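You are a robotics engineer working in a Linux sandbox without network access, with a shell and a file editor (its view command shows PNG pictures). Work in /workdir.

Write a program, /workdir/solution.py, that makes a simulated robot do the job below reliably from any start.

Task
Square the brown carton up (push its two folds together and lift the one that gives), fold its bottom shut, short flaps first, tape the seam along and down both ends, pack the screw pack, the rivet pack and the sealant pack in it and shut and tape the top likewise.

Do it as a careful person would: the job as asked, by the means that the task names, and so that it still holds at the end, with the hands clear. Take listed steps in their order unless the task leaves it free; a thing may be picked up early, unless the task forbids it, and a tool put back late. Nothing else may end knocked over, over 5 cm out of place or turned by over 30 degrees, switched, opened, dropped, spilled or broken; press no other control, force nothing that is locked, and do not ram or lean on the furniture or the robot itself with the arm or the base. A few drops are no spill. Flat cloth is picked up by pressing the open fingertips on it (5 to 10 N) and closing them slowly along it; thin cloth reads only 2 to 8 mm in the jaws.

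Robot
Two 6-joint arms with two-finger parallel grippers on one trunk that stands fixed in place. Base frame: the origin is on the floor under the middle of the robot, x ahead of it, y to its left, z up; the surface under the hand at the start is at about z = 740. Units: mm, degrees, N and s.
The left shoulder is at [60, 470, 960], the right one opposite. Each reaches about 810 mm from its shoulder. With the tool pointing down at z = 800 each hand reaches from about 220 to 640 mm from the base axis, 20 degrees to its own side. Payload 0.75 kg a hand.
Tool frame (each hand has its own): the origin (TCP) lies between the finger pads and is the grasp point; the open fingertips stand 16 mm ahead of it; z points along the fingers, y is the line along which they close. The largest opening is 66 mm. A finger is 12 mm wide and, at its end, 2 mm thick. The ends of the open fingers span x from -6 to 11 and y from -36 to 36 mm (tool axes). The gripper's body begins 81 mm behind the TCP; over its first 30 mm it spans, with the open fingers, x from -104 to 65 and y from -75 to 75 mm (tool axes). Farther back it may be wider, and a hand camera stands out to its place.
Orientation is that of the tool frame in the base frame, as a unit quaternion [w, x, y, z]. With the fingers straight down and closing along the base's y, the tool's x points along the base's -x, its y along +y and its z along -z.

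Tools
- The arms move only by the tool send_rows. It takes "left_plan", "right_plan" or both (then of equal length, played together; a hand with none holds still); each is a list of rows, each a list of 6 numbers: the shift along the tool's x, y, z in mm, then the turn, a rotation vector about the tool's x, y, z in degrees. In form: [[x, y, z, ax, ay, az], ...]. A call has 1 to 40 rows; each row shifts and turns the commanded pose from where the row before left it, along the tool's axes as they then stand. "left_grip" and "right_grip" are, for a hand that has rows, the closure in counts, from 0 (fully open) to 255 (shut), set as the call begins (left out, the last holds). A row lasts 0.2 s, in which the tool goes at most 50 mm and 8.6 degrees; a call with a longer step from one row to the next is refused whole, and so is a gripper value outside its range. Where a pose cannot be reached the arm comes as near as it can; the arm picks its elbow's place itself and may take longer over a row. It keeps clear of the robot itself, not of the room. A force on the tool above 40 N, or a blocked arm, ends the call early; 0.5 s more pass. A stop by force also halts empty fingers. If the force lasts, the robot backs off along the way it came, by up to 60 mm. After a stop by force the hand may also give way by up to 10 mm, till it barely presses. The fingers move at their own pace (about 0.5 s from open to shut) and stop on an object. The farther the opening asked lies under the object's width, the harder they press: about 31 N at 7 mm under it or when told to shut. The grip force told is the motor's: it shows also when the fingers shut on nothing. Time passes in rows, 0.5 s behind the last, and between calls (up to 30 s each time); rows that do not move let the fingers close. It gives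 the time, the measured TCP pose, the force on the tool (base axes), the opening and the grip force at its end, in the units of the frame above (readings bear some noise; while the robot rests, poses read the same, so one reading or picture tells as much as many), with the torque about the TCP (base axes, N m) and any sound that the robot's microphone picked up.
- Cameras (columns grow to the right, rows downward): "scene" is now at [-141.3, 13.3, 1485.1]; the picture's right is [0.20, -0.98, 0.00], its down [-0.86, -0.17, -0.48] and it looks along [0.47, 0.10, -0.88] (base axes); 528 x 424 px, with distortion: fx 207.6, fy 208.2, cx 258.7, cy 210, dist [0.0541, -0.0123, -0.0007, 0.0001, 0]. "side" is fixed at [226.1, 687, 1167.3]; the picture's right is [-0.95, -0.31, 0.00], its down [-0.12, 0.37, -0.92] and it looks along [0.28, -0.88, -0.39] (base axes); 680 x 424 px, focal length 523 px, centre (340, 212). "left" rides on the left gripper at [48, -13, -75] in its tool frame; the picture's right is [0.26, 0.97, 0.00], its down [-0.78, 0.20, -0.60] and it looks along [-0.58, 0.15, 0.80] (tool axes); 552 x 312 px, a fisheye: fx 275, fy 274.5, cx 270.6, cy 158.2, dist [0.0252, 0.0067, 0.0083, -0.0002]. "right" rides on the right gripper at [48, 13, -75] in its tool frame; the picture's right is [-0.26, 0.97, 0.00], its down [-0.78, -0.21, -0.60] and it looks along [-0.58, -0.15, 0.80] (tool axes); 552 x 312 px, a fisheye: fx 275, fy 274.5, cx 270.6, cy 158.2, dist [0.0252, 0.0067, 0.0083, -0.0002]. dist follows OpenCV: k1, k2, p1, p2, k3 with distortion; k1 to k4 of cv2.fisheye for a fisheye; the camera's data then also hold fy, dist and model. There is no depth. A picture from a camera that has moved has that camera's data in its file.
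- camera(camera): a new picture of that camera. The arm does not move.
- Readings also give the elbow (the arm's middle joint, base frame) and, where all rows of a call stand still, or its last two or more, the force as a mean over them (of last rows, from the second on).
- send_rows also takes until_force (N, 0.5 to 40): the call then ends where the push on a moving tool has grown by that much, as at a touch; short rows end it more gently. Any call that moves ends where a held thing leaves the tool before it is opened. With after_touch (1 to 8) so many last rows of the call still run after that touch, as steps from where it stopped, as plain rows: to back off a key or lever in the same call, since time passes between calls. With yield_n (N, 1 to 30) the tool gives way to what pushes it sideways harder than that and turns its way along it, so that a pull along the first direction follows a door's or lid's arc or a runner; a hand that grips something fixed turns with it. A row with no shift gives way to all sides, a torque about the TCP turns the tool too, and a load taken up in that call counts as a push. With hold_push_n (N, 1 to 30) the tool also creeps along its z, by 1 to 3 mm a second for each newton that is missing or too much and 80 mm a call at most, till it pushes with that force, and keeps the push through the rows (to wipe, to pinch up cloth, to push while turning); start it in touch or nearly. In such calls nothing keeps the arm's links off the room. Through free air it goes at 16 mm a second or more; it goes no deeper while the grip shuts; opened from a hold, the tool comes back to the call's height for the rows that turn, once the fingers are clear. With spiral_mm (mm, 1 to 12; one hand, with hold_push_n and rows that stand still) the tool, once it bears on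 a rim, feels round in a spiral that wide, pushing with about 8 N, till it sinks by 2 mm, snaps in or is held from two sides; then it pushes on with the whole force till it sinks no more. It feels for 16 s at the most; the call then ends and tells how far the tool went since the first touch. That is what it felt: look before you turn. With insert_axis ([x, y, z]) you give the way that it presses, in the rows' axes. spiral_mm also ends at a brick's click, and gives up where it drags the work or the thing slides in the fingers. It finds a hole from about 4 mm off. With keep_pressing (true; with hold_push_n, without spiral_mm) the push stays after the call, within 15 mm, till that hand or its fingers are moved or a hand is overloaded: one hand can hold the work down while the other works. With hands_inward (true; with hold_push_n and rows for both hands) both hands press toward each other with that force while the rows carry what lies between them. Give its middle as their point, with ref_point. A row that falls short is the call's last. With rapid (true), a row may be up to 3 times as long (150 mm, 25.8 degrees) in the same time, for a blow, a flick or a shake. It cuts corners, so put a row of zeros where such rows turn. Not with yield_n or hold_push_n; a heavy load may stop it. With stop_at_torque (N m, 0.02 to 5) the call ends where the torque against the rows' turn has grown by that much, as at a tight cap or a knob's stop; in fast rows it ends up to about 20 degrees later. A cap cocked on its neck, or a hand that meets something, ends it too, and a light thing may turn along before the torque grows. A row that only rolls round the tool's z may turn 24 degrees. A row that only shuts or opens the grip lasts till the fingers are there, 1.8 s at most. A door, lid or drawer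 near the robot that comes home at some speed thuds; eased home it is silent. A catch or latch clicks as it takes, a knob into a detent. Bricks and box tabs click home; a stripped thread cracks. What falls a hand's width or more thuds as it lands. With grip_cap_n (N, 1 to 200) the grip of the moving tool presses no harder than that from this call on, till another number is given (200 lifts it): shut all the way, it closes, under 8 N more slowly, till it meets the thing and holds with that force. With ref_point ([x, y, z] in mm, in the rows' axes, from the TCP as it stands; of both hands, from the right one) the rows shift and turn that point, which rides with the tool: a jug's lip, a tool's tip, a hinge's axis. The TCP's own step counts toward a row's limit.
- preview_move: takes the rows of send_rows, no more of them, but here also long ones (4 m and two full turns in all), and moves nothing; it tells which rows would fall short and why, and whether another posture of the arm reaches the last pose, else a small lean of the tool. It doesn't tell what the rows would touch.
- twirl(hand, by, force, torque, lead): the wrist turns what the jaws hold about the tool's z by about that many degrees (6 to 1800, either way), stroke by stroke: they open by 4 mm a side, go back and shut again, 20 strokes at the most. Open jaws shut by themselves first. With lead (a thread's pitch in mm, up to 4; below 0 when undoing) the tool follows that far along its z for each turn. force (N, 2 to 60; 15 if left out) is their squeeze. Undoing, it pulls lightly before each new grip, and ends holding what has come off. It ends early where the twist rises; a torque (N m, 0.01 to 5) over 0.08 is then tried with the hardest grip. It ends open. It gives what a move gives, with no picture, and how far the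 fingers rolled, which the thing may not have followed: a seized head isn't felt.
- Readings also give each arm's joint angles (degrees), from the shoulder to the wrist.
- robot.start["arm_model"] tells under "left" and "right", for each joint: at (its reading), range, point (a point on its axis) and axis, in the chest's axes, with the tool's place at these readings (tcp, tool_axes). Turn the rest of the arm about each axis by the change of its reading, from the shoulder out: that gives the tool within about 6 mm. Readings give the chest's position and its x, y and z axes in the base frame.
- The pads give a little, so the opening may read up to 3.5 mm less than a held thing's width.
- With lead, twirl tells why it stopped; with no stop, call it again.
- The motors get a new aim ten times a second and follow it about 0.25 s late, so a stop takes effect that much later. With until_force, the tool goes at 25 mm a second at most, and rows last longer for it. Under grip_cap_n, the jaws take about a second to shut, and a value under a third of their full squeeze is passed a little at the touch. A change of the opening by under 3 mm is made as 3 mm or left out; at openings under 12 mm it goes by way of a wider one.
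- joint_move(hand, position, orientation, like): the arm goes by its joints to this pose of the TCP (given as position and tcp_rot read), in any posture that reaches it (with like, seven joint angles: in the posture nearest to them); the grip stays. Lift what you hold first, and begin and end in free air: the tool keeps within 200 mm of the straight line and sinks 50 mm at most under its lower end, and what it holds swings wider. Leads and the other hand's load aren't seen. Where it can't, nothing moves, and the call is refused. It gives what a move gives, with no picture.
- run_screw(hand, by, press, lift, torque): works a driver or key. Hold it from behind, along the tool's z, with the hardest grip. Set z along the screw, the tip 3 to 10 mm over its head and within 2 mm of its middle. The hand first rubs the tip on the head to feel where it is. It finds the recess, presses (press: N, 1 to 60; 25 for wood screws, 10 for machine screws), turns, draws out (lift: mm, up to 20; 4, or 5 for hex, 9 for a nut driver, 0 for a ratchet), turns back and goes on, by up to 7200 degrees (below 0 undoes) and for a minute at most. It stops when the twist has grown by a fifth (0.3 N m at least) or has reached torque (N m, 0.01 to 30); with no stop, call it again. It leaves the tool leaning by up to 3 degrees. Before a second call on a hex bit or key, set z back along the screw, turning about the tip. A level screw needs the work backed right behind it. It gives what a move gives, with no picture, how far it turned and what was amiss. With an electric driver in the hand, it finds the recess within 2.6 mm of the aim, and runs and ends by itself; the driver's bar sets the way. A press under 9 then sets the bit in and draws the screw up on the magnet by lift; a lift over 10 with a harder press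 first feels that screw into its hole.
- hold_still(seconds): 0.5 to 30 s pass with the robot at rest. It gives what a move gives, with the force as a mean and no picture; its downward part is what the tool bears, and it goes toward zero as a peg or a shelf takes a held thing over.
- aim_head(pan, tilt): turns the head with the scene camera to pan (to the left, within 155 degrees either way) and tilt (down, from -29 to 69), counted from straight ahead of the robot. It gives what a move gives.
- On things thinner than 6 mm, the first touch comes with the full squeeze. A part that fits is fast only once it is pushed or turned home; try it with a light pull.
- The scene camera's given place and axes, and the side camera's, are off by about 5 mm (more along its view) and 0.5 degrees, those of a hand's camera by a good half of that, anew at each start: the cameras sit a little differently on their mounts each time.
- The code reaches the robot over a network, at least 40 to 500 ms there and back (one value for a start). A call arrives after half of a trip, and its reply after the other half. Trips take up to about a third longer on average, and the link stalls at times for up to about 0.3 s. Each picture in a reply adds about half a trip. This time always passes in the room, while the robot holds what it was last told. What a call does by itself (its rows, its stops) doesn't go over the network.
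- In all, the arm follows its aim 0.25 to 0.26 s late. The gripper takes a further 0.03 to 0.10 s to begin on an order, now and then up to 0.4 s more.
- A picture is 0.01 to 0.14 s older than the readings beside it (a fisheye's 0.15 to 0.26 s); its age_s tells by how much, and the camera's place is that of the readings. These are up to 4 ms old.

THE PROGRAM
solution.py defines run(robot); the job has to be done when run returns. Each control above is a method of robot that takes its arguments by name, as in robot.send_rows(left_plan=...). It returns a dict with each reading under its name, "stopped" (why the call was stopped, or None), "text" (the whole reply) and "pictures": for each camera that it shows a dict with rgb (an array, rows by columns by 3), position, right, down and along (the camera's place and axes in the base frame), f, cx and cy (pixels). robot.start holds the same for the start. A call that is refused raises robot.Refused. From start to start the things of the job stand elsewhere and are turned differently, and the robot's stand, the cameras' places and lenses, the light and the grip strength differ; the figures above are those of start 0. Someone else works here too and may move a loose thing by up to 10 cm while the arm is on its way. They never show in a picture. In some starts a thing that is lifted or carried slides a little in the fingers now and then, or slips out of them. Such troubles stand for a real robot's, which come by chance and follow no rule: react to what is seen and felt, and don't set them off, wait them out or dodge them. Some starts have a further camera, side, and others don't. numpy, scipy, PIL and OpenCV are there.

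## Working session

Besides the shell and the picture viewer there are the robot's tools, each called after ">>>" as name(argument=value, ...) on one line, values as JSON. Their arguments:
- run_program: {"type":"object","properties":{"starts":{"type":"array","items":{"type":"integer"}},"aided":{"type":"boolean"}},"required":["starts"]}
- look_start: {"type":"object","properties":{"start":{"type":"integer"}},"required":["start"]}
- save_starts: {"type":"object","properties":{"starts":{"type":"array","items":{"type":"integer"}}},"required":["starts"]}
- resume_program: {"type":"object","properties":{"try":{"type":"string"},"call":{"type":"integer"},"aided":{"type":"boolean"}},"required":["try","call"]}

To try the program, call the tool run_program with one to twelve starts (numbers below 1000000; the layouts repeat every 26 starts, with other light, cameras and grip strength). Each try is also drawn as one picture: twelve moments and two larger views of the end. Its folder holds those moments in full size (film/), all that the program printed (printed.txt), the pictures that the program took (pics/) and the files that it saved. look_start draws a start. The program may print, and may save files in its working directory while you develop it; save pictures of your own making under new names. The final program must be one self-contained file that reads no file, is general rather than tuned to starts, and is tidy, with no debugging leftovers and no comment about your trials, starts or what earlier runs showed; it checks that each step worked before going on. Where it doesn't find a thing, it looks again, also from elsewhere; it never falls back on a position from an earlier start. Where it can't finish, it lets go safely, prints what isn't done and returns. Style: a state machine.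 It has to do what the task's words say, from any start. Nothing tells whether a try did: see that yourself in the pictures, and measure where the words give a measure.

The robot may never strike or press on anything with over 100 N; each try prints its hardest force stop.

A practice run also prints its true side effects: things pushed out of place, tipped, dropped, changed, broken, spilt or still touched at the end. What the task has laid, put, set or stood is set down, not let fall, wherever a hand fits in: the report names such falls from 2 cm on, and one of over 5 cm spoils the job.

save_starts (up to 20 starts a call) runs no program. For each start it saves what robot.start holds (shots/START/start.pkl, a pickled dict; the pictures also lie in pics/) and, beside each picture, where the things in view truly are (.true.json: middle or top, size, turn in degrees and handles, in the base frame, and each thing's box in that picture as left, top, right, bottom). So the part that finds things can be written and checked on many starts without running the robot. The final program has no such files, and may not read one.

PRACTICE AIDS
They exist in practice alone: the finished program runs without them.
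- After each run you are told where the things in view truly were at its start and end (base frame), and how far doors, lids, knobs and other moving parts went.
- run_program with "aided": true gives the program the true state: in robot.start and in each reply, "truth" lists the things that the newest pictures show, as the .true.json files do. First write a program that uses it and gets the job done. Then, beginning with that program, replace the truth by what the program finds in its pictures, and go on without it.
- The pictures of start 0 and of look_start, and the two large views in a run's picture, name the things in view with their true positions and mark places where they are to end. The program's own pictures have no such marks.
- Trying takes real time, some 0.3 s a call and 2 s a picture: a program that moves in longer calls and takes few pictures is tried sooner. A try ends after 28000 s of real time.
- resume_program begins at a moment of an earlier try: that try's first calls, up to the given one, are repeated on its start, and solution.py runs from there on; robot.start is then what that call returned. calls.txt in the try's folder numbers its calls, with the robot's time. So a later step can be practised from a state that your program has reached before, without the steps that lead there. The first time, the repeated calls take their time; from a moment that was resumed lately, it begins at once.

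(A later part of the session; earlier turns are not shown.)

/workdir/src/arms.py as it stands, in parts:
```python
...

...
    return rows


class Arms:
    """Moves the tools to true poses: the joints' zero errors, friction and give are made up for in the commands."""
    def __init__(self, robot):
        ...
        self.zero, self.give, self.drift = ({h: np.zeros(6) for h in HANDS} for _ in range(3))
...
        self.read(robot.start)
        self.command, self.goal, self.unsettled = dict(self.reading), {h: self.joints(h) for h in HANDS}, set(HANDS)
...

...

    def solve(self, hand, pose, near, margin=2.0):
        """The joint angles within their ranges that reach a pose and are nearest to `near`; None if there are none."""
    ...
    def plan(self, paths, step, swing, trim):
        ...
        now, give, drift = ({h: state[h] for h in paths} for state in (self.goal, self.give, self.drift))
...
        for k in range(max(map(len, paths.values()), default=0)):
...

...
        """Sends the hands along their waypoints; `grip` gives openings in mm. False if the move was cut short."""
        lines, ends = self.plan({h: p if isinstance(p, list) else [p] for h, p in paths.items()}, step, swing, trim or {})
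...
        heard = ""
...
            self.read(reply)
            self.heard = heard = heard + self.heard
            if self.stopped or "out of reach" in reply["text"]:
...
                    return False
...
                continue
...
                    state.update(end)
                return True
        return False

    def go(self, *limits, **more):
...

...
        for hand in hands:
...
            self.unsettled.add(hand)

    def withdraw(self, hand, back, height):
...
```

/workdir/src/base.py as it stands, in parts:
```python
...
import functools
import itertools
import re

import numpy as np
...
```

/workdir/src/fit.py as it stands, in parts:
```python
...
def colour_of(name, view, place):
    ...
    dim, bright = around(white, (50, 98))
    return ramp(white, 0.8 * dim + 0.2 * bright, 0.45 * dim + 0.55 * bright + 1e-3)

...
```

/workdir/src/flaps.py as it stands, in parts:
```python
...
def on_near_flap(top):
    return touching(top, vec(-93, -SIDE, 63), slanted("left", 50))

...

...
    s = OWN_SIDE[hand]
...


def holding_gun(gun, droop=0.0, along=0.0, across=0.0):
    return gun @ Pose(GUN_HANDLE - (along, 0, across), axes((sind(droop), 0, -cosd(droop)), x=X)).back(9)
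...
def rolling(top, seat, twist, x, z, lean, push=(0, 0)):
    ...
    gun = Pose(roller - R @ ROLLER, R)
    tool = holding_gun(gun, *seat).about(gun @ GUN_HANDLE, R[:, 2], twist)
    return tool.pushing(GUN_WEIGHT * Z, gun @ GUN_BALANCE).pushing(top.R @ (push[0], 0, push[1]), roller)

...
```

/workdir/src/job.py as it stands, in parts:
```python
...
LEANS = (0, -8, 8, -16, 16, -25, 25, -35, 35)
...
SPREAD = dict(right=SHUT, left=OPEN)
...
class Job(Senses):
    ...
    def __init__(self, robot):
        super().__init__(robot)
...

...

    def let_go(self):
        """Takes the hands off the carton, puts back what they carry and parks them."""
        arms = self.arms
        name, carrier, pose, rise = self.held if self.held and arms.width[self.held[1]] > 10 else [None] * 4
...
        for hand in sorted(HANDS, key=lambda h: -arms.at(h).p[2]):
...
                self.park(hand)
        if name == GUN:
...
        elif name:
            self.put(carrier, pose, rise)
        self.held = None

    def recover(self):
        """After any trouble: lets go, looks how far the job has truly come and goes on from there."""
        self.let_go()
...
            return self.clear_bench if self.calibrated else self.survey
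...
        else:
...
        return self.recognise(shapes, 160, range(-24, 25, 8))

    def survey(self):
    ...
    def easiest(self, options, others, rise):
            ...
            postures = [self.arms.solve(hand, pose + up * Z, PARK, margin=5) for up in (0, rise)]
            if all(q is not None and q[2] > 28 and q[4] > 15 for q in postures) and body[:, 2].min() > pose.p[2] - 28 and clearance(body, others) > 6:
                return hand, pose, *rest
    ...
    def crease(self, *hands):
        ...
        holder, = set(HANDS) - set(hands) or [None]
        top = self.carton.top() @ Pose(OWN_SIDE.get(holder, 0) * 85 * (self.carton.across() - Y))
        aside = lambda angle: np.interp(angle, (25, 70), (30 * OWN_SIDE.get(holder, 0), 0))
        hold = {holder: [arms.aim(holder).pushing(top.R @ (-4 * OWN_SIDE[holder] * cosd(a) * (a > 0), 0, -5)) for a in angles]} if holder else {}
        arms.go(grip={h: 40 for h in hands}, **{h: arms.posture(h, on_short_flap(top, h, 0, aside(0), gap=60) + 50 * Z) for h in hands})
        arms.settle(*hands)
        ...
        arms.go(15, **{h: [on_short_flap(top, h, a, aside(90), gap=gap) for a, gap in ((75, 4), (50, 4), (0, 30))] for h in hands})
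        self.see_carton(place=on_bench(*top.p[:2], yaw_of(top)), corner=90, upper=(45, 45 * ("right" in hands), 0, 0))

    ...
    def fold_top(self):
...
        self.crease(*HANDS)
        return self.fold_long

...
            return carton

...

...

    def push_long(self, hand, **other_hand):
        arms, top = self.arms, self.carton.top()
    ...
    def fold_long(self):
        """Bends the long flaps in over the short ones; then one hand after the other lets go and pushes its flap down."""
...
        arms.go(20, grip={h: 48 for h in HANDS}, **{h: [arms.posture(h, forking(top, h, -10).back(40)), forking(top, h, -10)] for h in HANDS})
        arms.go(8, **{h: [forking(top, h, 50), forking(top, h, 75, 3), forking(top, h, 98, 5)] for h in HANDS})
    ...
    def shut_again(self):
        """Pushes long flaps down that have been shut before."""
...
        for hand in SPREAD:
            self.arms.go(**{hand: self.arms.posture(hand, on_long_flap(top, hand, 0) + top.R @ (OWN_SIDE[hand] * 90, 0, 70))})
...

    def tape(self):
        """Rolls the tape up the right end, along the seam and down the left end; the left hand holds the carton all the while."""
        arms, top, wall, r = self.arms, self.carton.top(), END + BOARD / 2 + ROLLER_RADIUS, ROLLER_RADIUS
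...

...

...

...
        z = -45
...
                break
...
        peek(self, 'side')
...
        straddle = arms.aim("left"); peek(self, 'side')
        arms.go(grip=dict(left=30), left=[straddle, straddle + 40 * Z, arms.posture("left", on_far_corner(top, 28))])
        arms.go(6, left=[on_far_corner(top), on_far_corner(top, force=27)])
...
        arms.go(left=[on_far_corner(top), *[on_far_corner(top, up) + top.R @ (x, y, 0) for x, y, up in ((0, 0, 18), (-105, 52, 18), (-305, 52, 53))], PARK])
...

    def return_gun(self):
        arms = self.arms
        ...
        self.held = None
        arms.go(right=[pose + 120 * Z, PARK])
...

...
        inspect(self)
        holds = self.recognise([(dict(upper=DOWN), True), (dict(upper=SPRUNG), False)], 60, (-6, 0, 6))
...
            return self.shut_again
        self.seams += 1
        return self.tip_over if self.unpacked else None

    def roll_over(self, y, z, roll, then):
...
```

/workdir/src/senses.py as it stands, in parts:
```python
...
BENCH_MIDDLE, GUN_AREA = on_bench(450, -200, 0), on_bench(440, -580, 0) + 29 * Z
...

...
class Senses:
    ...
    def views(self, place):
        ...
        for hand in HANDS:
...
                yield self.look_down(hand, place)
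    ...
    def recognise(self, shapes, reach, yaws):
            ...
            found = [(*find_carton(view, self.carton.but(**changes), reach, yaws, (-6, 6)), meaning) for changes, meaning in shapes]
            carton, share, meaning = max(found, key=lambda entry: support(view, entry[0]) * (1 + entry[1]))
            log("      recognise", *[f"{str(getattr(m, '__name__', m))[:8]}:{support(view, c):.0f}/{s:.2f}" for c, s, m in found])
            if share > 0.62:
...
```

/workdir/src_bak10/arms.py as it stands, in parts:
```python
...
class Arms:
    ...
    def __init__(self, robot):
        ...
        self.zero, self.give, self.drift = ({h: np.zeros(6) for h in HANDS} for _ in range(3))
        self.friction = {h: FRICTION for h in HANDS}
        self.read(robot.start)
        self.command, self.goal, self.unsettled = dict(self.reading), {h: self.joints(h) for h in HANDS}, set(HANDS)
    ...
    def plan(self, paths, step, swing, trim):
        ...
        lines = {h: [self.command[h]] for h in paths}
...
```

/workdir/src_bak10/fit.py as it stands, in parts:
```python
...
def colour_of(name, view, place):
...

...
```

```bash
cd /workdir && python3 - <<'E'
from ed import *
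# 1, 2
sub('job','''dict(left=(-20, -8), right=(39, 12)).get(holder, (0, 0)))''','''(30 * OWN_SIDE.get(holder, 0), 0))''')
sub('job','arms.go(grip={h: 56 for h in hands}','arms.go(grip={h: 40 for h in hands}')
sub('flaps','vec(-85, -SIDE, 52)','vec(-93, -SIDE, 63)')
# 3
put('arms','move','''    def move(self, step=35.0, swing=7.0, grip=None, wait=0, trim=None, **paths):
        """Sends the hands along their waypoints; `grip` gives openings in mm. False if the move was cut short."""
        lines, ends = self.plan({h: p if isinstance(p, list) else [p] for h, p in paths.items()}, step, swing, trim or {})
        grips = {h + "_grip": int(round(255 * (1 - opening / OPEN))) for h, opening in (grip or {}).items()}
        self.opening.update(grip or {})
        still = {h: self.command[h] for h in grip or {}}
        queue = [{**still, **dict(zip(lines, poses))} for poses in zip(*lines.values())]
        queue += (queue[-1:] or [still]) * max(wait, not queue)
        heard = ""
        for _ in range(20):
            queue = in_rows([{h: self.command[h] for h in queue[0]}, *queue], min(2 * step + 5, 49))
            steps = {h: [a[h].inv() @ b[h] for a, b in zip(queue, queue[1:41])] for h in queue[0]}
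            reply = self.robot.send_rows(**grips, **{h + "_plan": [[*s.p.tolist(), *rotvec(s.R).tolist()] for s in steps[h]] for h in steps})
            self.read(reply)
            self.heard = heard = heard + self.heard
            if self.stopped or "out of reach" in reply["text"]:
                self.resume(*[h for h in HANDS if h in steps or h in str(self.stopped)])
                brushed = re.search(r"row (\\d+) \\((left|right) hand\\): the held thing left", reply["text"])
                if not brushed or self.opening[brushed[2]] == SHUT:
                    return False
                queue = queue[min(int(brushed[1]), len(queue) - 1):]
                continue
            self.command.update(queue[:41][-1])
            queue = queue[41:]
            if not queue:
                for state, end in zip((self.goal, self.give, self.drift), ends):
                    state.update(end)
                return True
        return False
''')
sub('arms','lines = {h: [self.command[h]] for h in paths}','lines = {h: [] for h in paths}')
put('arms','resume','''    def resume(self, *hands):
        """Takes up from where the hands have been left, which is somewhat below their commands."""
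        for hand in hands:
            q = self.goal[hand] = self.joints(hand)
            self.command[hand], self.give[hand] = arm_points(hand, q + 0.6 * sag(hand, q) - self.zero[hand])[2], np.zeros(6)
            self.unsettled.add(hand)
''')
sub('arms','''        self.friction = {h: FRICTION for h in HANDS}
''','''        self.friction, self.opening = {h: FRICTION for h in HANDS}, {h: OPEN for h in HANDS}
''')
sub('arms','class Arms:','''def in_rows(aims, longest):
    """The aims, each a pose for every hand, with more put between those that are too far apart for one row."""
    rows = aims[:1]
    for a, b in zip(aims, aims[1:]):
        steps = [a[h].inv() @ b[h] for h in a]
        count = 1 + int(max(max(np.linalg.norm(s.p) / longest, np.linalg.norm(rotvec(s.R)) / 8.5) for s in steps))
        rows += [{h: a[h].toward(b[h], k / count) for h in a} for k in range(1, count)] + [b]
    return rows


class Arms:''')
sub('base','import itertools\n','import itertools\nimport re\n')
# 4
put('job','let_go','''    def let_go(self):
        """Takes the hands off the carton, puts back what they carry and parks them."""
        arms = self.arms
        name, carrier, pose, rise = self.held if self.held and arms.width[self.held[1]] > 10 else [None] * 4
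        arms.move(grip={h: max(arms.opening[h], 24) for h in HANDS if h != carrier}, wait=1, **arms.goal)
        for hand in sorted(HANDS, key=lambda h: -arms.at(h).p[2]):
            if hand == carrier:
                arms.withdraw(hand, 0, 1250 if name == GUN else 1070)
            elif not arms.parked(hand):
                arms.withdraw(hand, 80, 1070)
                self.park(hand)
        if name == GUN:
            self.return_gun()
        elif name:
            self.put(carrier, pose, rise)
        self.held = None
''')
put('job','recover','''    def recover(self):
        """After any trouble: lets go, looks how far the job has truly come and goes on from there."""
        self.let_go()
        last = self.carton
        if last is None:
            return self.clear_bench if self.calibrated else self.survey
        if self.seams and self.unpacked:
            shapes = [(dict(lying=0, upper=UP, lower=90), self.pack)]
            shapes += [] if last.lower else [(dict(lying=0), self.tip_over), (dict(lying=1), self.set_upright)]
        elif last.upper[NEAR] > 30:
            shapes = [(dict(upper=SPRUNG), self.shut_again), (dict(upper=DOWN), self.check_seam)]
        elif last.upper[RIGHT] > 30:
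            shapes = [(dict(upper=CREASED), self.fold_long), (dict(upper=BENT), self.fold_long), (dict(upper=SPRUNG), self.shut_again)]
        elif self.seams:
            shapes = [(dict(upper=UP), self.fold_top), (dict(upper=CREASED), self.fold_top)]
        else:
            shapes = [(dict(lying=0, corner=corner), self.overfold) for corner in (45, 70, 95, 120)]
            if last.lying:
                shapes += [(dict(corner=8), self.shift_flat), *[(dict(corner=corner), self.stand) for corner in (32, 56, 80)]]
        return self.recognise(shapes, 160, range(-24, 25, 8))
''')
sub('job','UP, SPRUNG, DOWN = (0, 0, 0, 0), (90, 90, 53, 53), (90, 90, 90, 90)','UP, CREASED, BENT, SPRUNG, DOWN = (0, 0, 0, 0), (45, 45, 0, 0), (50, 50, 22, 22), (80, 80, 53, 53), (90, 90, 90, 90)')
sub('arms','    def solve(self, hand','''    def parked(self, hand):
        return np.abs(self.goal[hand] - PARK).max() < 5

    def solve(self, hand''')
sub('senses','if np.abs(self.arms.goal[hand] - PARK).max() < 5:','if self.arms.parked(hand):')
sub('senses','key=lambda entry: support(view, entry[0]))','key=lambda entry: support(view, entry[0]) * (1 + entry[1]))')
sub('senses','''{getattr(m, '__name__', m)}''','''{str(getattr(m, '__name__', m))[:8]}''')
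sub('job','arms.go(20, grip={h: 40 for h in HANDS}, **{h: [arms.posture(h, forking','arms.go(20, grip={h: 48 for h in HANDS}, **{h: [arms.posture(h, forking')
# 5
sub('job','    def push_long(self, hand','''    def centred(self):
        """The standing carton; if it has strayed from the work place, both hands first move it back by its end walls."""
        arms, carton = self.arms, self.see_carton()
        off = WORK_PLACE.inv() @ carton.place
        if np.linalg.norm(off.p) < 25 and abs(yaw_of(off)) < 5:
            return carton

        def hold(top, *stages):
            return {h: [by_end_wall(top, h, *stage) for stage in stages] for h in HANDS}

        begin, end = carton.top(), carton.but(place=WORK_PLACE).top()
        arms.go(grip={h: OPEN for h in HANDS}, **{h: arms.posture(h, by_end_wall(begin, h, 50, 40)) for h in HANDS})
        arms.go(6, **hold(begin, (10, 0), (0, 0), (0, 0, 9), (0, 6, 9)))
        arms.go(6, 2, **hold(end, (0, 6, 9), (0, 0, 9), (0, 0), (15, 0)))
        arms.go(20, **hold(end, (50, 80)))
        return self.see_carton(place=WORK_PLACE)

    def push_long(self, hand''')
sub('flaps','def holding_gun(','''def by_end_wall(top, hand, gap, height, force=0.0):
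    s = OWN_SIDE[hand]
    return touching(top, vec(s * (END + 5 + gap), 0, height - 35), slanted(hand, 55), -s * force * X)


def holding_gun(''')
sub('job','arms, top = self.arms, self.see_carton().top()','arms, top = self.arms, self.centred().top()')
sub('job','''        top = self.carton.top()
        for hand in SPREAD:''','''        top = self.centred().top()
        for hand in SPREAD:''')
sub('job','''        self.see_carton()
        self.crease(*HANDS)''','''        self.centred()
        self.crease(*HANDS)''')
sub('job','upper=(50, 50 * ("right" in hands), 0, 0)','upper=(45, 45 * ("right" in hands), 0, 0)')
# 6
sub('senses','PACK_AREAS = ((on_bench(420, 100, 0), 200), (Pose((60, 0, TABLE)), 130), (on_bench(400, -200, 0), 160))',
 'PACK_AREAS = [*[(on_bench(x, y, 0), 110) for y in (60, 250, -130, -320) for x in (380, 550)], (Pose((60, 0, TABLE)), 130)]')
sub('fit','0.45 * dim + 0.55 * bright)','0.45 * dim + 0.55 * bright + 1e-3)')
sub('job','pose.p[2] - 24','pose.p[2] - 28')
# 7
put('job','tape','''    def tape(self):
        """Rolls the tape up the right end, along the seam and down the left end; the left hand holds the carton all the while."""
        arms, top, wall, r = self.arms, self.carton.top(), END + BOARD / 2 + ROLLER_RADIUS, ROLLER_RADIUS
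        handle, sounds = arms.width["right"], collections.defaultdict(str)

        def twist():
            """A push on the roller twists the gun between the fingers; their opening tells by how much."""
            return PAD_TWIST * np.clip(arms.width["right"] - handle, 0, 7)

        def roll(part, step, *stages, twisted=0):
            arms.go(step, 4, right=[rolling(top, self.seat, twisted, *stage) for stage in stages])
            sounds[part] += arms.heard

        roll("air", 25, (wall + 60, 20, -30), (wall + 30, -45, -45))
        roll("right end", 6, (wall, -45, -45, (-3, 0)))
        z = -45
        for _ in range(9):
            roll("right end", 6, (wall, z, -45, (-6.5, 0)), twisted=-twist())
            below = -roller_height(top, arms.at("right"), self.seat, -twist())
            log("      below", round(below))
            if below < 12:
                break
            z += min(below - 7, 13)
        peek(self, 'side')
        roll("edge", 6, (wall + 2, -10, -42), (wall + 4, 10, -32), (wall - 8, r + 14, -15), (108, r + 10, -5), (108, r, 0), (108, r, 0, (0, -6)))
        roll("seam", 6, (20, r, 5, (-2, -6)), (20, r, 5, (0, -9)))
        straddle = arms.aim("left"); peek(self, 'side')
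        arms.go(grip=dict(left=30), left=[straddle, straddle + 40 * Z, arms.posture("left", on_far_corner(top, 28))])
        arms.go(6, left=[on_far_corner(top), on_far_corner(top, force=27)])
        roll("seam", 12, (-112, r, 20, (0, -6)))
        roll("edge", 6, (-116, r, 25), (-wall, r + 3, 45), (-wall - 8, 2, 62), (-wall - 4, -8, 70)); peek(self, 'side')
        for z, deeper in ((-8, 8), (-10, 17), (-24, 19), (-38, 21), (-50, 23)):
            unheard = z < -30 and "rip" not in sounds["left end"]
            roll("left end", 6, (deeper + 8 * unheard - wall, z + 2 * twist(), 70)); peek(self, 'side')
        roll("air", 6, (-wall - 14, -48, 62))
        arms.go(left=[on_far_corner(top), *[on_far_corner(top, up) + top.R @ (x, y, 0) for x, y, up in ((0, 0, 18), (-105, 52, 18), (-305, 52, 53))], PARK])
        roll("air", 15, (-185, -35, 30), (-205, -30, 15))
        roll("air", 25, (-190, 60, 10), (120, 80, 0))
        log("      sounds", {k: v.replace("heard: ", " ") for k, v in sounds.items()})
        self.taped = (all("rip" in sounds[part] for part in ("right end", "seam", "left end"))
                      and not any("snap" in sounds[part] for part in ("edge", "seam", "left end")))
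        return self.return_gun
''')
sub('job','def lay_gun_down(self):','def return_gun(self):')
sub('job','''        arms.go(right=[pose + 120 * Z, PARK])
''','''        arms.go(right=[pose + 120 * Z, PARK])
        return self.check_seam

    def check_seam(self):
        """The tape has to have run in one piece over all three faces, and has to hold the flaps down."""
        inspect(self)
        holds = self.recognise([(dict(upper=DOWN), True), (dict(upper=SPRUNG), False)], 60, (-6, 0, 6))
        taped, self.taped = self.taped, False
        if not (taped and holds):
            return self.shut_again
        self.seams += 1
        return self.tip_over if self.unpacked else None
''')
sub('job','self.unpacked, self.seams, self.held, self.gun_home = list(PACKS), 0, None, None','self.unpacked, self.seams, self.taped = list(PACKS), 0, False\n        self.held = self.gun_home = None')
sub('flaps','R[:, 2], twist * np.sign(lean))','R[:, 2], twist)')
open('src/flaps.py','a').write('''

def roller_height(top, tool, seat, twist):
    gun = tool @ holding_gun(Pose(), *seat).inv()
    return (gun.about(gun @ GUN_HANDLE, gun.R[:, 2], -twist) @ ROLLER - top.p)[2] - 1.5 * BOARD
''')
E
cat > exp/region.py <<'E'
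# for which places of the carton are the states' moves within reach
import sys,os; sys.path.insert(0,'/workdir/exp'); os.chdir('/tmp/dry')
from aid import *
class Fake:
    Refused=KeyError; start=pickle.load(open('/workdir/shots/75/start.pkl','rb'))
def move(a,step=35.,swing=7.,grip=None,wait=0,trim=None,**paths):
    l,e=a.plan({h:p if isinstance(p,list) else [p] for h,p in paths.items()},40,8,{}); a.goal.update(e[0]); a.width.update({h:max(w,3) for h,w in (grip or {}).items()}); a.heard='rip'; return True
Arms.move=move; Arms.joints=lambda a,h:a.goal[h] if hasattr(a,'goal') else PARK; Arms.settle=lambda *a:0; dev.peek=dev.inspect=lambda *a:0
def ok(states,shape,dx,dy,yaw,centre=False):
    j=begin(Fake()); j.carton=Carton(on_bench(*(WORK_PLACE.p[:2]+(dx,dy)),yaw_of(WORK_PLACE)+yaw),**shape); j.seat=np.zeros(3)
    if not centre: j.centred=lambda:j.carton
    try:
        for s in states:
            if s=='tape': j.arms.goal['right']=j.arms.posture('right',propping_gun(90,0,140),LEVEL)
            getattr(j,s)()
    except Trouble as e: return str(e)[4].upper() if s==states[-1] else str(e)[4]
    return '.'
def table(states,shape,step=20,**k):
    print(states,shape,f'rows dx -/+{2*step}, columns dy, blocks yaw -8 0 8')
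    for dx in range(-2*step,2*step+1,step): print('  '.join(''.join(ok(states,shape,dx,dy,yaw,**k) for dy in range(-3*step,3*step+1,step)) for yaw in (-8,0,8)))
if __name__=='__main__':
    table(['fold_long','keep_shut','tape'],{}); table(['fold_long','keep_shut','tape'],dict(lower=90)); table(['tip_over','set_upright'],{}); table(['centred'],{},40,centre=True)
E
time python3 exp/region.py
```

```text
['fold_long', 'keep_shut', 'tape'] {} rows dx -/+40, columns dy, blocks yaw -8 0 8
...RRRR  .....RR  .......
L..RRRR  .....RR  .......
LLLRRRR  .....RR  .......
lLLLRRR  L....RR  ...rrrr
llLLLLR  lL...Rr  rrrrrrr
['fold_long', 'keep_shut', 'tape'] {'lower': 90} rows dx -/+40, columns dy, blocks yaw -8 0 8
L..RRRR  .....RR  ...llll
LLRRRRR  .....RR  ....lll
LLLLRRR  ....RRR  .....ll
LLLLLRR  LL..RRR  .....l.
LLLLLLL  LLL.RRR  ...rrrr
['tip_over', 'set_upright'] {} rows dx -/+40, columns dy, blocks yaw -8 0 8
.......  .......  r......
.......  .......  rr.....
.......  .......  rrr....
.......  .......  rrr....
.......  .......  rrrr...
['centred'] {} rows dx -/+80, columns dy, blocks yaw -8 0 8
.......  .......  .......
.......  .......  .......
.......  .......  .......
.......  .......  .......
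.......  .......  .......
real	1m5.079s
user	1m4.874s
sys	0m0.104s
```

```bash
cd /workdir && ls && cat src/ORDER && wc -l src/*.py && cat solution.py && cat exp/aid.py
```

```text
brief.py
dry.py
ed.py
exp
jerr.py
last.sh
lg.sh
mont.py
pics
push.py
roller.py
runs
shots
solution.py
src
src_bak10
src_bak7
src_bak8
src_bak9
start0
summ.py
touch.py
v
whole.py
base arms view shapes calib fit flaps senses job
  210 src/arms.py
  141 src/base.py
  181 src/calib.py
  119 src/fit.py
  126 src/flaps.py
  458 src/job.py
  159 src/senses.py
  110 src/shapes.py
   84 src/view.py
 1588 total
import sys; sys.path.insert(0,'/workdir/exp')
from aid import *
def run(robot):
    j=begin(robot)
    play(j,'survey')
# truth-backed seeing and a runner with checkpoints
from geo import *
import dev, traceback
def fake(j): return j.robot.r.__class__.__name__=='Fake'
def truth_carton(S,old=None,off=-3*X):
    t=S['brown carton']; f=vec(*t['centre'])+off
    th=next((S[k]['now'] for k in('left wall','right wall') if k in S),180-S['back wall']['now'] if 'back wall' in S else 90)
    ang=lambda names:[S[n+' flap']['now'] if n+' flap' in S else (old.upper[k] if old else 0) for k,n in enumerate(names)]
    if t['tilt']<20: return Carton(on_bench(*f[:2],t['yaw'])@Pose((85*cosd(th),0,0)),1,th,old.upper if old else [0]*4)
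    yaw=wrap(t['yaw']+80,180)-80; P=on_bench(*f[:2],yaw); half=vec(85*cosd(th),85*sind(th)+1.8,0)
    if abs(wrap(t['yaw']-yaw))<90 and f[2]>830: return Carton(P@Pose(half),0,th,ang(['left bottom','right bottom','front bottom','back bottom']),0)
    return Carton(P@Pose(half*(1,-1,1)),0,180-th,ang(['left top','right top','back top','front top']),90)
def offset(j): return getattr(j,'off',-3*X)
_fc=dev.find_carton; _ft=dev.find_thing; SHARES=[]
def _w(f):
    def g(*a,**k): r=f(*a,**k); SHARES.append(round(r[1],2)); return r
    return g
dev.find_carton=_w(_fc); dev.find_thing=_w(_ft)
def shares(): o=' '.join(map(str,SHARES)); SHARES.clear(); return o
_see_carton=Job.see_carton
def see_carton(j,*a,**k):
    c=j.carton.but(**k)
    if fake(j): j.carton=c; return c
    try: n=_see_carton(j,*a,**k)
    finally: tell(j)
    d=c.place.inv()@n.place; o=f'      carton {ints(n.place.p[:2])} y{yaw_of(n.place):.0f} c{n.corner:.0f} moved {ints([*d.p[:2],yaw_of(d)])} fit {shares()}'
    if 'brown carton' in j.robot.seen:
        T=truth_carton(j.robot.seen,c,offset(j)); e=T.place.inv()@n.place; o+=f' err {ints([*e.p[:2],yaw_of(e),n.corner-T.corner])}'
    log(o); return n
Job.see_carton=see_carton
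def report(j,n):
    t=j.robot.seen.get(n if n!=GUN else 'red tape gun'); P=j.things[n]
    return f' {n[:3]} {ints([*P.p,yaw_of(P)])}'+(f' err {ints([*(P.p-t["centre"]-offset(j))[:2],wrap(yaw_of(P)-t["yaw"]-90*(n!=GUN),180)])}' if t else '')
_see=Job.see
def see(j,*names):
    if fake(j):
        for n in names: j.things.setdefault(n,on_bench(443,-568,16)+29*Z if n==GUN else Pose(RESTS[list(PACKS).index(n)]))
        return
    try: _see(j,*names)
    finally: log('     ',*[report(j,n) for n in names if n in j.things],'fit',shares())
Job.see=see
_closely=Job.see_closely
def see_closely(j,n,h):
    if fake(j): return True
    P=j.things[n]; r=_closely(j,n,h); log('      close',report(j,n),'moved',ints((j.things[n].p-P.p)[:2]),'fit',shares()); return r
Job.see_closely=see_closely
_see_flat=Job.see_flat
def see_flat(j):
    if fake(j): j.flat=FLAT_PLACE if hasattr(j,'_f') else j.flat; j._f=1; return j.flat
    r=_see_flat(j); tell(j); return r
Job.see_flat=see_flat
def resettle(j): j.arms.unsettled=set(HANDS); j.arms.friction={h:FRICTION for h in HANDS}; j.park(*HANDS)
def play(j,first,last=None,most=4):
    s=getattr(j,first); N=[]
    while s:
        n=s.__name__; N.append(n)
        if N.count(n)>(most if n in('recover','shut_again') else 9): log('!! gave up'); j.give_up(); break
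        log('--',n)
        try: s=s()
        except Exception as e:
            log('  ',*[l.strip().split('line ')[-1] for l in traceback.format_exc().split('\n') if 'src/' in l][:4]); log('!!',traceback.format_exc().split('\n')[-2]); fake(j) and print('!! FAILED',traceback.format_exc()[-300:]); peek(j,'scene','side')
            if fake(j) or not isinstance(e,(Trouble,j.robot.Refused)): break
            s=j.recover
        mark(j,'after '+n)
        if n==last: break
    if not s: log('!! DONE')
PANEL=[s+p for s in 'LRNF' for p in ('wall','up','low')]
def near(hand,T,w,carton,lim=8,skip=()):
    o=[]; B=carton.panels()
    for n,c in hand_parts(hand,w).items():
        p=T@cloud(c,9)
        o+=[f'{n}/{k}:{d:.0f}' for k,b in zip(PANEL,B) if (d:=b.distance(p))<lim and f'{n[:3]}/{k}' not in skip]
    return ' '.join(o)
_take=Job.take
def take(j,*a,**k):
    if fake(j): j.robot.r.least=20
    r=_take(j,*a,**k)
    if fake(j): j.robot.r.least=3
    return r
Job.take=take
def inspect(j):
    "close pictures of both end walls"
    T=j.carton.pose()
    for h in HANDS:
        s=OWN_SIDE[h]
        j.arms.go(42,grip={h:OPEN},**{h:aim_cam(j,h,T@(s*260,0,110),T@(s*110,0,20),nod=10)}); j.robot.camera(camera=h)
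        j.arms.go(42,**{h:PARK})

_seat=Job.see_seat
def see_seat(j):
    if fake(j): j.seat=np.zeros(3); return j.seat
    r=_seat(j); t=j.robot.seen.get('red tape gun')
    if t: ax=j.arms.at('right').R.T@(vec(*t['centre'])-t['handles'][0]); log(f"      true droop {np.degrees(np.arctan2(ax[2],ax[0])):.0f}")
    return r
Job.see_seat=see_seat

dev.inspect=inspect
_rec=Job.recognise
def recognise(j,shapes,*a):
    if fake(j): return shapes[0][1]
    try: return _rec(j,shapes,*a)
    finally: shares(); tell(j)
Job.recognise=recognise
```

```bash
cd /workdir && cat src/base.py src/arms.py
```

```text
import collections
import contextlib
import functools
import itertools
import re

import numpy as np
import cv2
from scipy.optimize import least_squares, minimize
from scipy.spatial.transform import Rotation

X, Y, Z = np.eye(3)
HANDS = ("left", "right")


def vec(*a):
    return np.array(a, float)


def unit(v):
    v = np.asarray(v, float)
    return v / np.linalg.norm(v)


def turn(axis, degrees):
    x, y, z = unit(axis)
    K = np.array([[0, -z, y], [z, 0, -x], [-y, x, 0]])
    return np.eye(3) + sind(degrees) * K + (1 - cosd(degrees)) * (K @ K)


def rotvec(R):
    return np.degrees(Rotation.from_matrix(R).as_rotvec())


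def from_rotvec(w):
    return Rotation.from_rotvec(np.radians(w)).as_matrix()


def wrap(a, period=360.0):
    return (a + period / 2) % period - period / 2


def sind(a):
    return np.sin(np.radians(a))


def cosd(a):
    return np.cos(np.radians(a))


def heading(v):
    return np.degrees(np.arctan2(v[1], v[0]))


def axes(z, x=None, y=None):
    """Orientation with the given z axis and its x (or y) axis as near as can be to the one given."""
    z = unit(z)
    y = unit(np.cross(z, x)) if y is None else unit(np.asarray(y) - z * (z @ np.asarray(y)))
    return np.column_stack([np.cross(y, z), y, z])


class Pose:
    wrench = np.zeros(6)

    def __init__(self, p=(0, 0, 0), R=None):
        self.p = np.array(p, float)
        self.R = np.eye(3) if R is None else np.array(R, float)

    def __matmul__(self, other):
        if isinstance(other, Pose):
            return Pose(self.p + self.R @ other.p, self.R @ other.R)
        return np.asarray(other, float) @ self.R.T + self.p

    def __add__(self, shift):
        return Pose(self.p + shift, self.R)

    def inv(self):
        return Pose(-self.R.T @ self.p, self.R.T)

    def toward(self, other, share):
        return Pose(self.p + share * (other.p - self.p), self.R @ from_rotvec(share * rotvec(self.R.T @ other.R)))

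    def about(self, point, axis, degrees):
        T = turn(axis, degrees)
        return Pose(point + T @ (self.p - point), T @ self.R)

    def back(self, mm):
        return Pose(self.p - mm * self.R[:, 2], self.R)

    def pushing(self, force, point=None):
        """The same pose, with the tool exerting a further force there (at a point; by default at the TCP)."""
        pose, lever = Pose(self.p, self.R), (np.zeros(3) if point is None else point - self.p) / 1000
        pose.wrench = self.wrench + np.r_[force, np.cross(lever, force)]
        return pose


# ---------------------------------------------------------------- arm geometry

UPPER_ARM, UPPER_BEND, FOREARM, WRIST_TO_TCP = 305.9, 11.31, 300.0, 199.8
JOINT_LOW = vec(-175, -104, 2, -175, -105, -175)
JOINT_HIGH = vec(175, 70, 178, 175, 126, 175)
SHOULDER = {"left": vec(60, 470, 960), "right": vec(60, -470, 960)}
MIRROR = {"left": vec(-1, 1, 1, -1, 1, -1), "right": np.ones(6)}


def arm_points(hand, q):
    """Elbow, wrist and tool pose for six joint angles."""
    q = q * MIRROR[hand]
    R = turn(Z, q[0]) @ turn(Y, q[1])
    elbow = SHOULDER[hand] + R @ turn(Y, UPPER_BEND) @ Z * UPPER_ARM
    R = R @ turn(Y, q[2])
    wrist = elbow + R[:, 2] * FOREARM
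    R = R @ turn(Z, q[3]) @ turn(Y, q[4]) @ turn(Z, q[5])
    return elbow, wrist, Pose(wrist + R[:, 2] * WRIST_TO_TCP, R)


def joint_torques(hand, q, wrench):
    """Joint torques (N m) with which the tool exerts a force and a moment about its TCP."""
    elbow, wrist, tool = arm_points(hand, q)
    side, forearm = turn(Z, q[0] * MIRROR[hand][0]) @ Y, unit(wrist - elbow)
    lines = np.array([Z, side, side, forearm, turn(forearm, q[3] * MIRROR[hand][3]) @ side, tool.R[:, 2]])
    levers = (tool.p - np.array([SHOULDER[hand], SHOULDER[hand], elbow, wrist, wrist, wrist])) / 1000
    return MIRROR[hand] * (lines * (np.cross(levers, wrench[:3]) + wrench[3:])).sum(1)


def postures(hand, pose):
    """Both wrist postures that put the tool at a pose; none if it is out of reach."""
    w = pose.p - pose.R[:, 2] * WRIST_TO_TCP - SHOULDER[hand]
    d = np.linalg.norm(w)
    if not 40 < d < UPPER_ARM + FOREARM:
        return []
    q1 = heading(w)
    at_shoulder = np.degrees(np.arccos((UPPER_ARM ** 2 + d * d - FOREARM ** 2) / (2 * UPPER_ARM * d)))
    at_elbow = np.degrees(np.arccos((d * d - UPPER_ARM ** 2 - FOREARM ** 2) / (2 * UPPER_ARM * FOREARM)))
    q2 = np.degrees(np.arctan2(np.hypot(w[0], w[1]), w[2])) - at_shoulder - UPPER_BEND
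    q3 = at_elbow + UPPER_BEND
    M = (turn(Z, q1) @ turn(Y, q2 + q3)).T @ pose.R
    q5 = np.degrees(np.arccos(np.clip(M[2, 2], -1, 1)))
    q4, q6 = heading(M[:, 2]), heading((-M[2, 0], M[2, 1]))
    return [vec(q1, q2, q3, q4, q5, q6) * MIRROR[hand],
            vec(q1, q2, q3, wrap(q4 + 180), -q5, wrap(q6 + 180)) * MIRROR[hand]]
# ---------------------------------------------------------------- moving the arms

OPEN, SHUT = 66.0, 0.0
PARK = vec(0, -15, 85, 0, 95, 0)
FINGERTIP = vec(3, 0, 16)
STIFFNESS = vec(1.4, 4.2, 3.5, 1.15, 2.6, 0.5)      # N m for each degree that a joint gives way
FRICTION = vec(0.25, 0.7, 0.55, 0.25, 0.3, 0.4)     # degrees by which a joint trails its command
MOST_TRIM = vec(4, 2, 2, 3, 2, 3)


class Trouble(Exception):
    """A step cannot be done as planned."""


def check(condition, otherwise):
    if not condition:
        raise Trouble(otherwise)


def tip_at(point, R):
    """Tool pose that puts the middle between the fingertips at a point."""
    return Pose(np.asarray(point, float) - R @ FINGERTIP, R)


def sag(hand, q):
    """Degrees by which the joints give way under the part of the arm's weight that the motors do not make up for."""
    elbow, wrist, tool = arm_points(hand, q)
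    return (joint_torques(hand, q, tool.pushing(3 * Z).pushing(4 * Z, wrist).wrench)
            + joint_torques(hand, q, tool.pushing(5 * Z, elbow).wrench) * (0, 1, 0, 0, 0, 0)) / STIFFNESS


def in_rows(aims, longest):
    """The aims, each a pose for every hand, with more put between those that are too far apart for one row."""
    rows = aims[:1]
    for a, b in zip(aims, aims[1:]):
        steps = [a[h].inv() @ b[h] for h in a]
        count = 1 + int(max(max(np.linalg.norm(s.p) / longest, np.linalg.norm(rotvec(s.R)) / 8.5) for s in steps))
        rows += [{h: a[h].toward(b[h], k / count) for h in a} for k in range(1, count)] + [b]
    return rows


class Arms:
    """Moves the tools to true poses: the joints' zero errors, friction and give are made up for in the commands."""

    def __init__(self, robot):
        self.robot = robot
        self.zero, self.give, self.drift = ({h: np.zeros(6) for h in HANDS} for _ in range(3))
        self.friction, self.opening = {h: FRICTION for h in HANDS}, {h: OPEN for h in HANDS}
        self.read(robot.start)
        self.command, self.goal, self.unsettled = dict(self.reading), {h: self.joints(h) for h in HANDS}, set(HANDS)

    def read(self, reply):
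        self.reading = {h: Pose(reply[h + "_position"], Rotation.from_quat(np.roll(reply[h + "_tcp_rot"], -1)).as_matrix())
                        for h in HANDS}
        self.angles = {h: np.delete(np.array(reply[h + "_joint angles"], float), 2) for h in HANDS}
        self.force = {h: np.array(reply[h + "_contact_force"], float) for h in HANDS}
        self.width = {h: reply[h + "_gripper_width"] for h in HANDS}
        self.stopped = reply.get("stopped")
        self.heard = " ".join(line for line in reply.get("text", "").splitlines() if "heard" in line)

    def joints(self, hand):
        """The true joint angles."""
        q = self.angles[hand]
        options = postures(hand, self.reading[hand]) or [q]
        return min((q + wrap(o - q) for o in options), key=lambda o: np.abs(o - q).sum()) + self.zero[hand]

    def at(self, hand):
        return arm_points(hand, self.joints(hand))[2]

    def aim(self, hand):
        return arm_points(hand, self.goal[hand])[2]

    def parked(self, hand):
        return np.abs(self.goal[hand] - PARK).max() < 5

    def solve(self, hand, pose, near, margin=2.0):
        """The joint angles within their ranges that reach a pose and are nearest to `near`; None if there are none."""
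        options = [wrap(q - self.zero[hand]) for q in postures(hand, pose)]
        options = [q + self.zero[hand] for q in options if (q > JOINT_LOW + margin).all() and (q < JOINT_HIGH - margin).all()]
        return min(options, key=lambda q: np.abs(q - near).sum(), default=None)

    def posture(self, hand, pose, near=PARK):
        q = self.solve(hand, pose, near)
        if q is None:
            raise Trouble(f"the {hand} hand cannot get to {pose.p.round()}")
        return q

    def leg(self, now, goals, step, swing):
        """Joint angles, row by row, that take the hands to their next waypoints together.

        A pose is approached along a straight line, a set of joint angles by turning the joints evenly."""
        count = 1
        while True:
            rows, worst = {}, 0.0
            for h, goal in goals.items():
                rows[h], q = [], now[h]
                begin = before = arm_points(h, q)[2]
                for share in np.arange(1, count + 1) / count:
                    if isinstance(goal, Pose):
                        pose = begin.toward(goal, share)
                        after = self.solve(h, pose, q)
                        if after is None or count > 60 and np.abs(after - q).max() > 60:
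                            raise Trouble(f"the {h} hand cannot get to {goal.p.round()}")
                    else:
                        after = now[h] + share * (goal - now[h])
                        pose = arm_points(h, after)[2]
                    worst = max(worst, np.linalg.norm(pose.p - before.p) / step, np.abs(after - q).max() / 15,
                                np.linalg.norm(rotvec(before.R.T @ pose.R)) / swing)
                    rows[h].append(after)
                    q, before = after, pose
            if worst <= 1.02:
                return rows
            count = int(np.ceil(count * worst))

    def plan(self, paths, step, swing, trim):
        """The poses to command, row by row, for the hands' waypoints; and the goal, give and drift at their end."""
        now, give, drift = ({h: state[h] for h in paths} for state in (self.goal, self.give, self.drift))
        lines = {h: [] for h in paths}
        for k in range(max(map(len, paths.values()), default=0)):
            goals = {h: path[min(k, len(path) - 1)] for h, path in paths.items()}
            for h, rows in self.leg(now, goals, step, swing).items():
                wanted = joint_torques(h, rows[-1], getattr(goals[h], "wrench", Pose.wrench)) / STIFFNESS + trim.get(h, 0)
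                for share, q in zip(np.arange(1, len(rows) + 1) / len(rows), rows):
                    now[h], drift[h] = q, np.clip(drift[h] + (q - now[h]), -1, 1)
                    q = q + give[h] + share * (wanted - give[h]) + drift[h] * self.friction[h] + sag(h, q) - self.zero[h]
                    q[2] = max(q[2], UPPER_BEND + 6)
                    lines[h].append(arm_points(h, np.clip(q, JOINT_LOW + 0.5, JOINT_HIGH - 0.5))[2])
                give[h] = wanted
        return lines, (now, give, drift)

    def move(self, step=35.0, swing=7.0, grip=None, wait=0, trim=None, **paths):
        """Sends the hands along their waypoints; `grip` gives openings in mm. False if the move was cut short."""
        lines, ends = self.plan({h: p if isinstance(p, list) else [p] for h, p in paths.items()}, step, swing, trim or {})
        grips = {h + "_grip": int(round(255 * (1 - opening / OPEN))) for h, opening in (grip or {}).items()}
        self.opening.update(grip or {})
        still = {h: self.command[h] for h in grip or {}}
        queue = [{**still, **dict(zip(lines, poses))} for poses in zip(*lines.values())]
        queue += (queue[-1:] or [still]) * max(wait, not queue)
        heard = ""
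        for _ in range(20):
            queue = in_rows([{h: self.command[h] for h in queue[0]}, *queue], min(2 * step + 5, 49))
            steps = {h: [a[h].inv() @ b[h] for a, b in zip(queue, queue[1:41])] for h in queue[0]}
            reply = self.robot.send_rows(**grips, **{h + "_plan": [[*s.p.tolist(), *rotvec(s.R).tolist()] for s in steps[h]] for h in steps})
            self.read(reply)
            self.heard = heard = heard + self.heard
            if self.stopped or "out of reach" in reply["text"]:
                self.resume(*[h for h in HANDS if h in steps or h in str(self.stopped)])
                brushed = re.search(r"row (\d+) \((left|right) hand\): the held thing left", reply["text"])
                if not brushed or self.opening[brushed[2]] == SHUT:
                    return False
                queue = queue[min(int(brushed[1]), len(queue) - 1):]
                continue
            self.command.update(queue[:41][-1])
            queue = queue[41:]
            if not queue:
                for state, end in zip((self.goal, self.give, self.drift), ends):
                    state.update(end)
                return True
        return False

    def go(self, *limits, **more):
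        """A move that has to get to its end. A wrist that has caught at its straight pose is brought round by its joints."""
        done = self.move(*limits, **more)
        ends = {h: more[h][-1] if isinstance(more[h], list) else more[h] for h in HANDS if h in more}
        astray = {h: q for h, q in ends.items() if not isinstance(q, Pose) and np.abs(self.joints(h) - q).max() > (25 if done else 0)}
        if self.stopped or not (done or astray):
            raise Trouble("an arm was stopped on its way")
        for h, q in astray.items():
            pose = arm_points(h, q - self.zero[h])[2]
            self.read(self.robot.joint_move(hand=h, position=pose.p.tolist(), like=np.insert(q - self.zero[h], 2, 0).tolist(),
                                            orientation=np.roll(Rotation.from_matrix(pose.R).as_quat(), 1).tolist()))
            self.resume(h)
            self.settle(h)

    def resume(self, *hands):
        """Takes up from where the hands have been left, which is somewhat below their commands."""
        for hand in hands:
            q = self.goal[hand] = self.joints(hand)
            self.command[hand], self.give[hand] = arm_points(hand, q + 0.6 * sag(hand, q) - self.zero[hand])[2], np.zeros(6)
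            self.unsettled.add(hand)

    def withdraw(self, hand, back, height):
        """Eases a hand off what it touches, back along its fingers and then up to a height, as far as it can get."""
        pose, way = self.aim(hand), [self.goal[hand]]
        for goal in (pose.back(back / 2), *[pose.back(back) + up * Z for up in np.arange(0, max(height - pose.back(back).p[2], 1), 30)]):
            q = self.solve(hand, goal, way[-1])
            if q is not None and np.abs(q - way[-1]).max() < 70:
                way.append(q)
        self.move(20, **{hand: way})

    def steer(self, **paths):
        """Takes the hands through close waypoints, one call each: by what they have fallen short is added to the next command."""
        trim = {h: np.zeros(6) for h in paths}
        for k in range(max(map(len, paths.values()))):
            trim = {h: np.clip(t + self.goal[h] - self.joints(h), -MOST_TRIM, MOST_TRIM) for h, t in trim.items()}
            if not self.move(step=12, swing=5, trim=trim, **{h: path[min(k, len(path) - 1)] for h, path in paths.items()}):
                return False
        return True

    def settle(self, *hands):
        """In free air: comes up to the present aim from both sides, to learn the friction and what a stop has left in the command."""
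        aims, errors = {h: self.goal[h] for h in hands if h in self.unsettled}, []
        for side in (1, -1) if aims else ():
            self.move(step=20, swing=4, **{h: [q + side * vec(2, -3, 3, 3, 3, 3), q] for h, q in aims.items()})
            errors.append({h: self.joints(h) - q for h, q in aims.items()})
        for h, q in aims.items():
            commanded = q + self.drift[h] * self.friction[h] + sag(h, q) - self.zero[h]
            self.command[h] = arm_points(h, commanded + (errors[0][h] + errors[1][h]) / 2)[2]
            self.friction[h] = np.clip(self.friction[h] + 0.35 * self.drift[h] * (errors[0][h] - errors[1][h]), 0, 2 * FRICTION)
            self.unsettled.discard(h)
```

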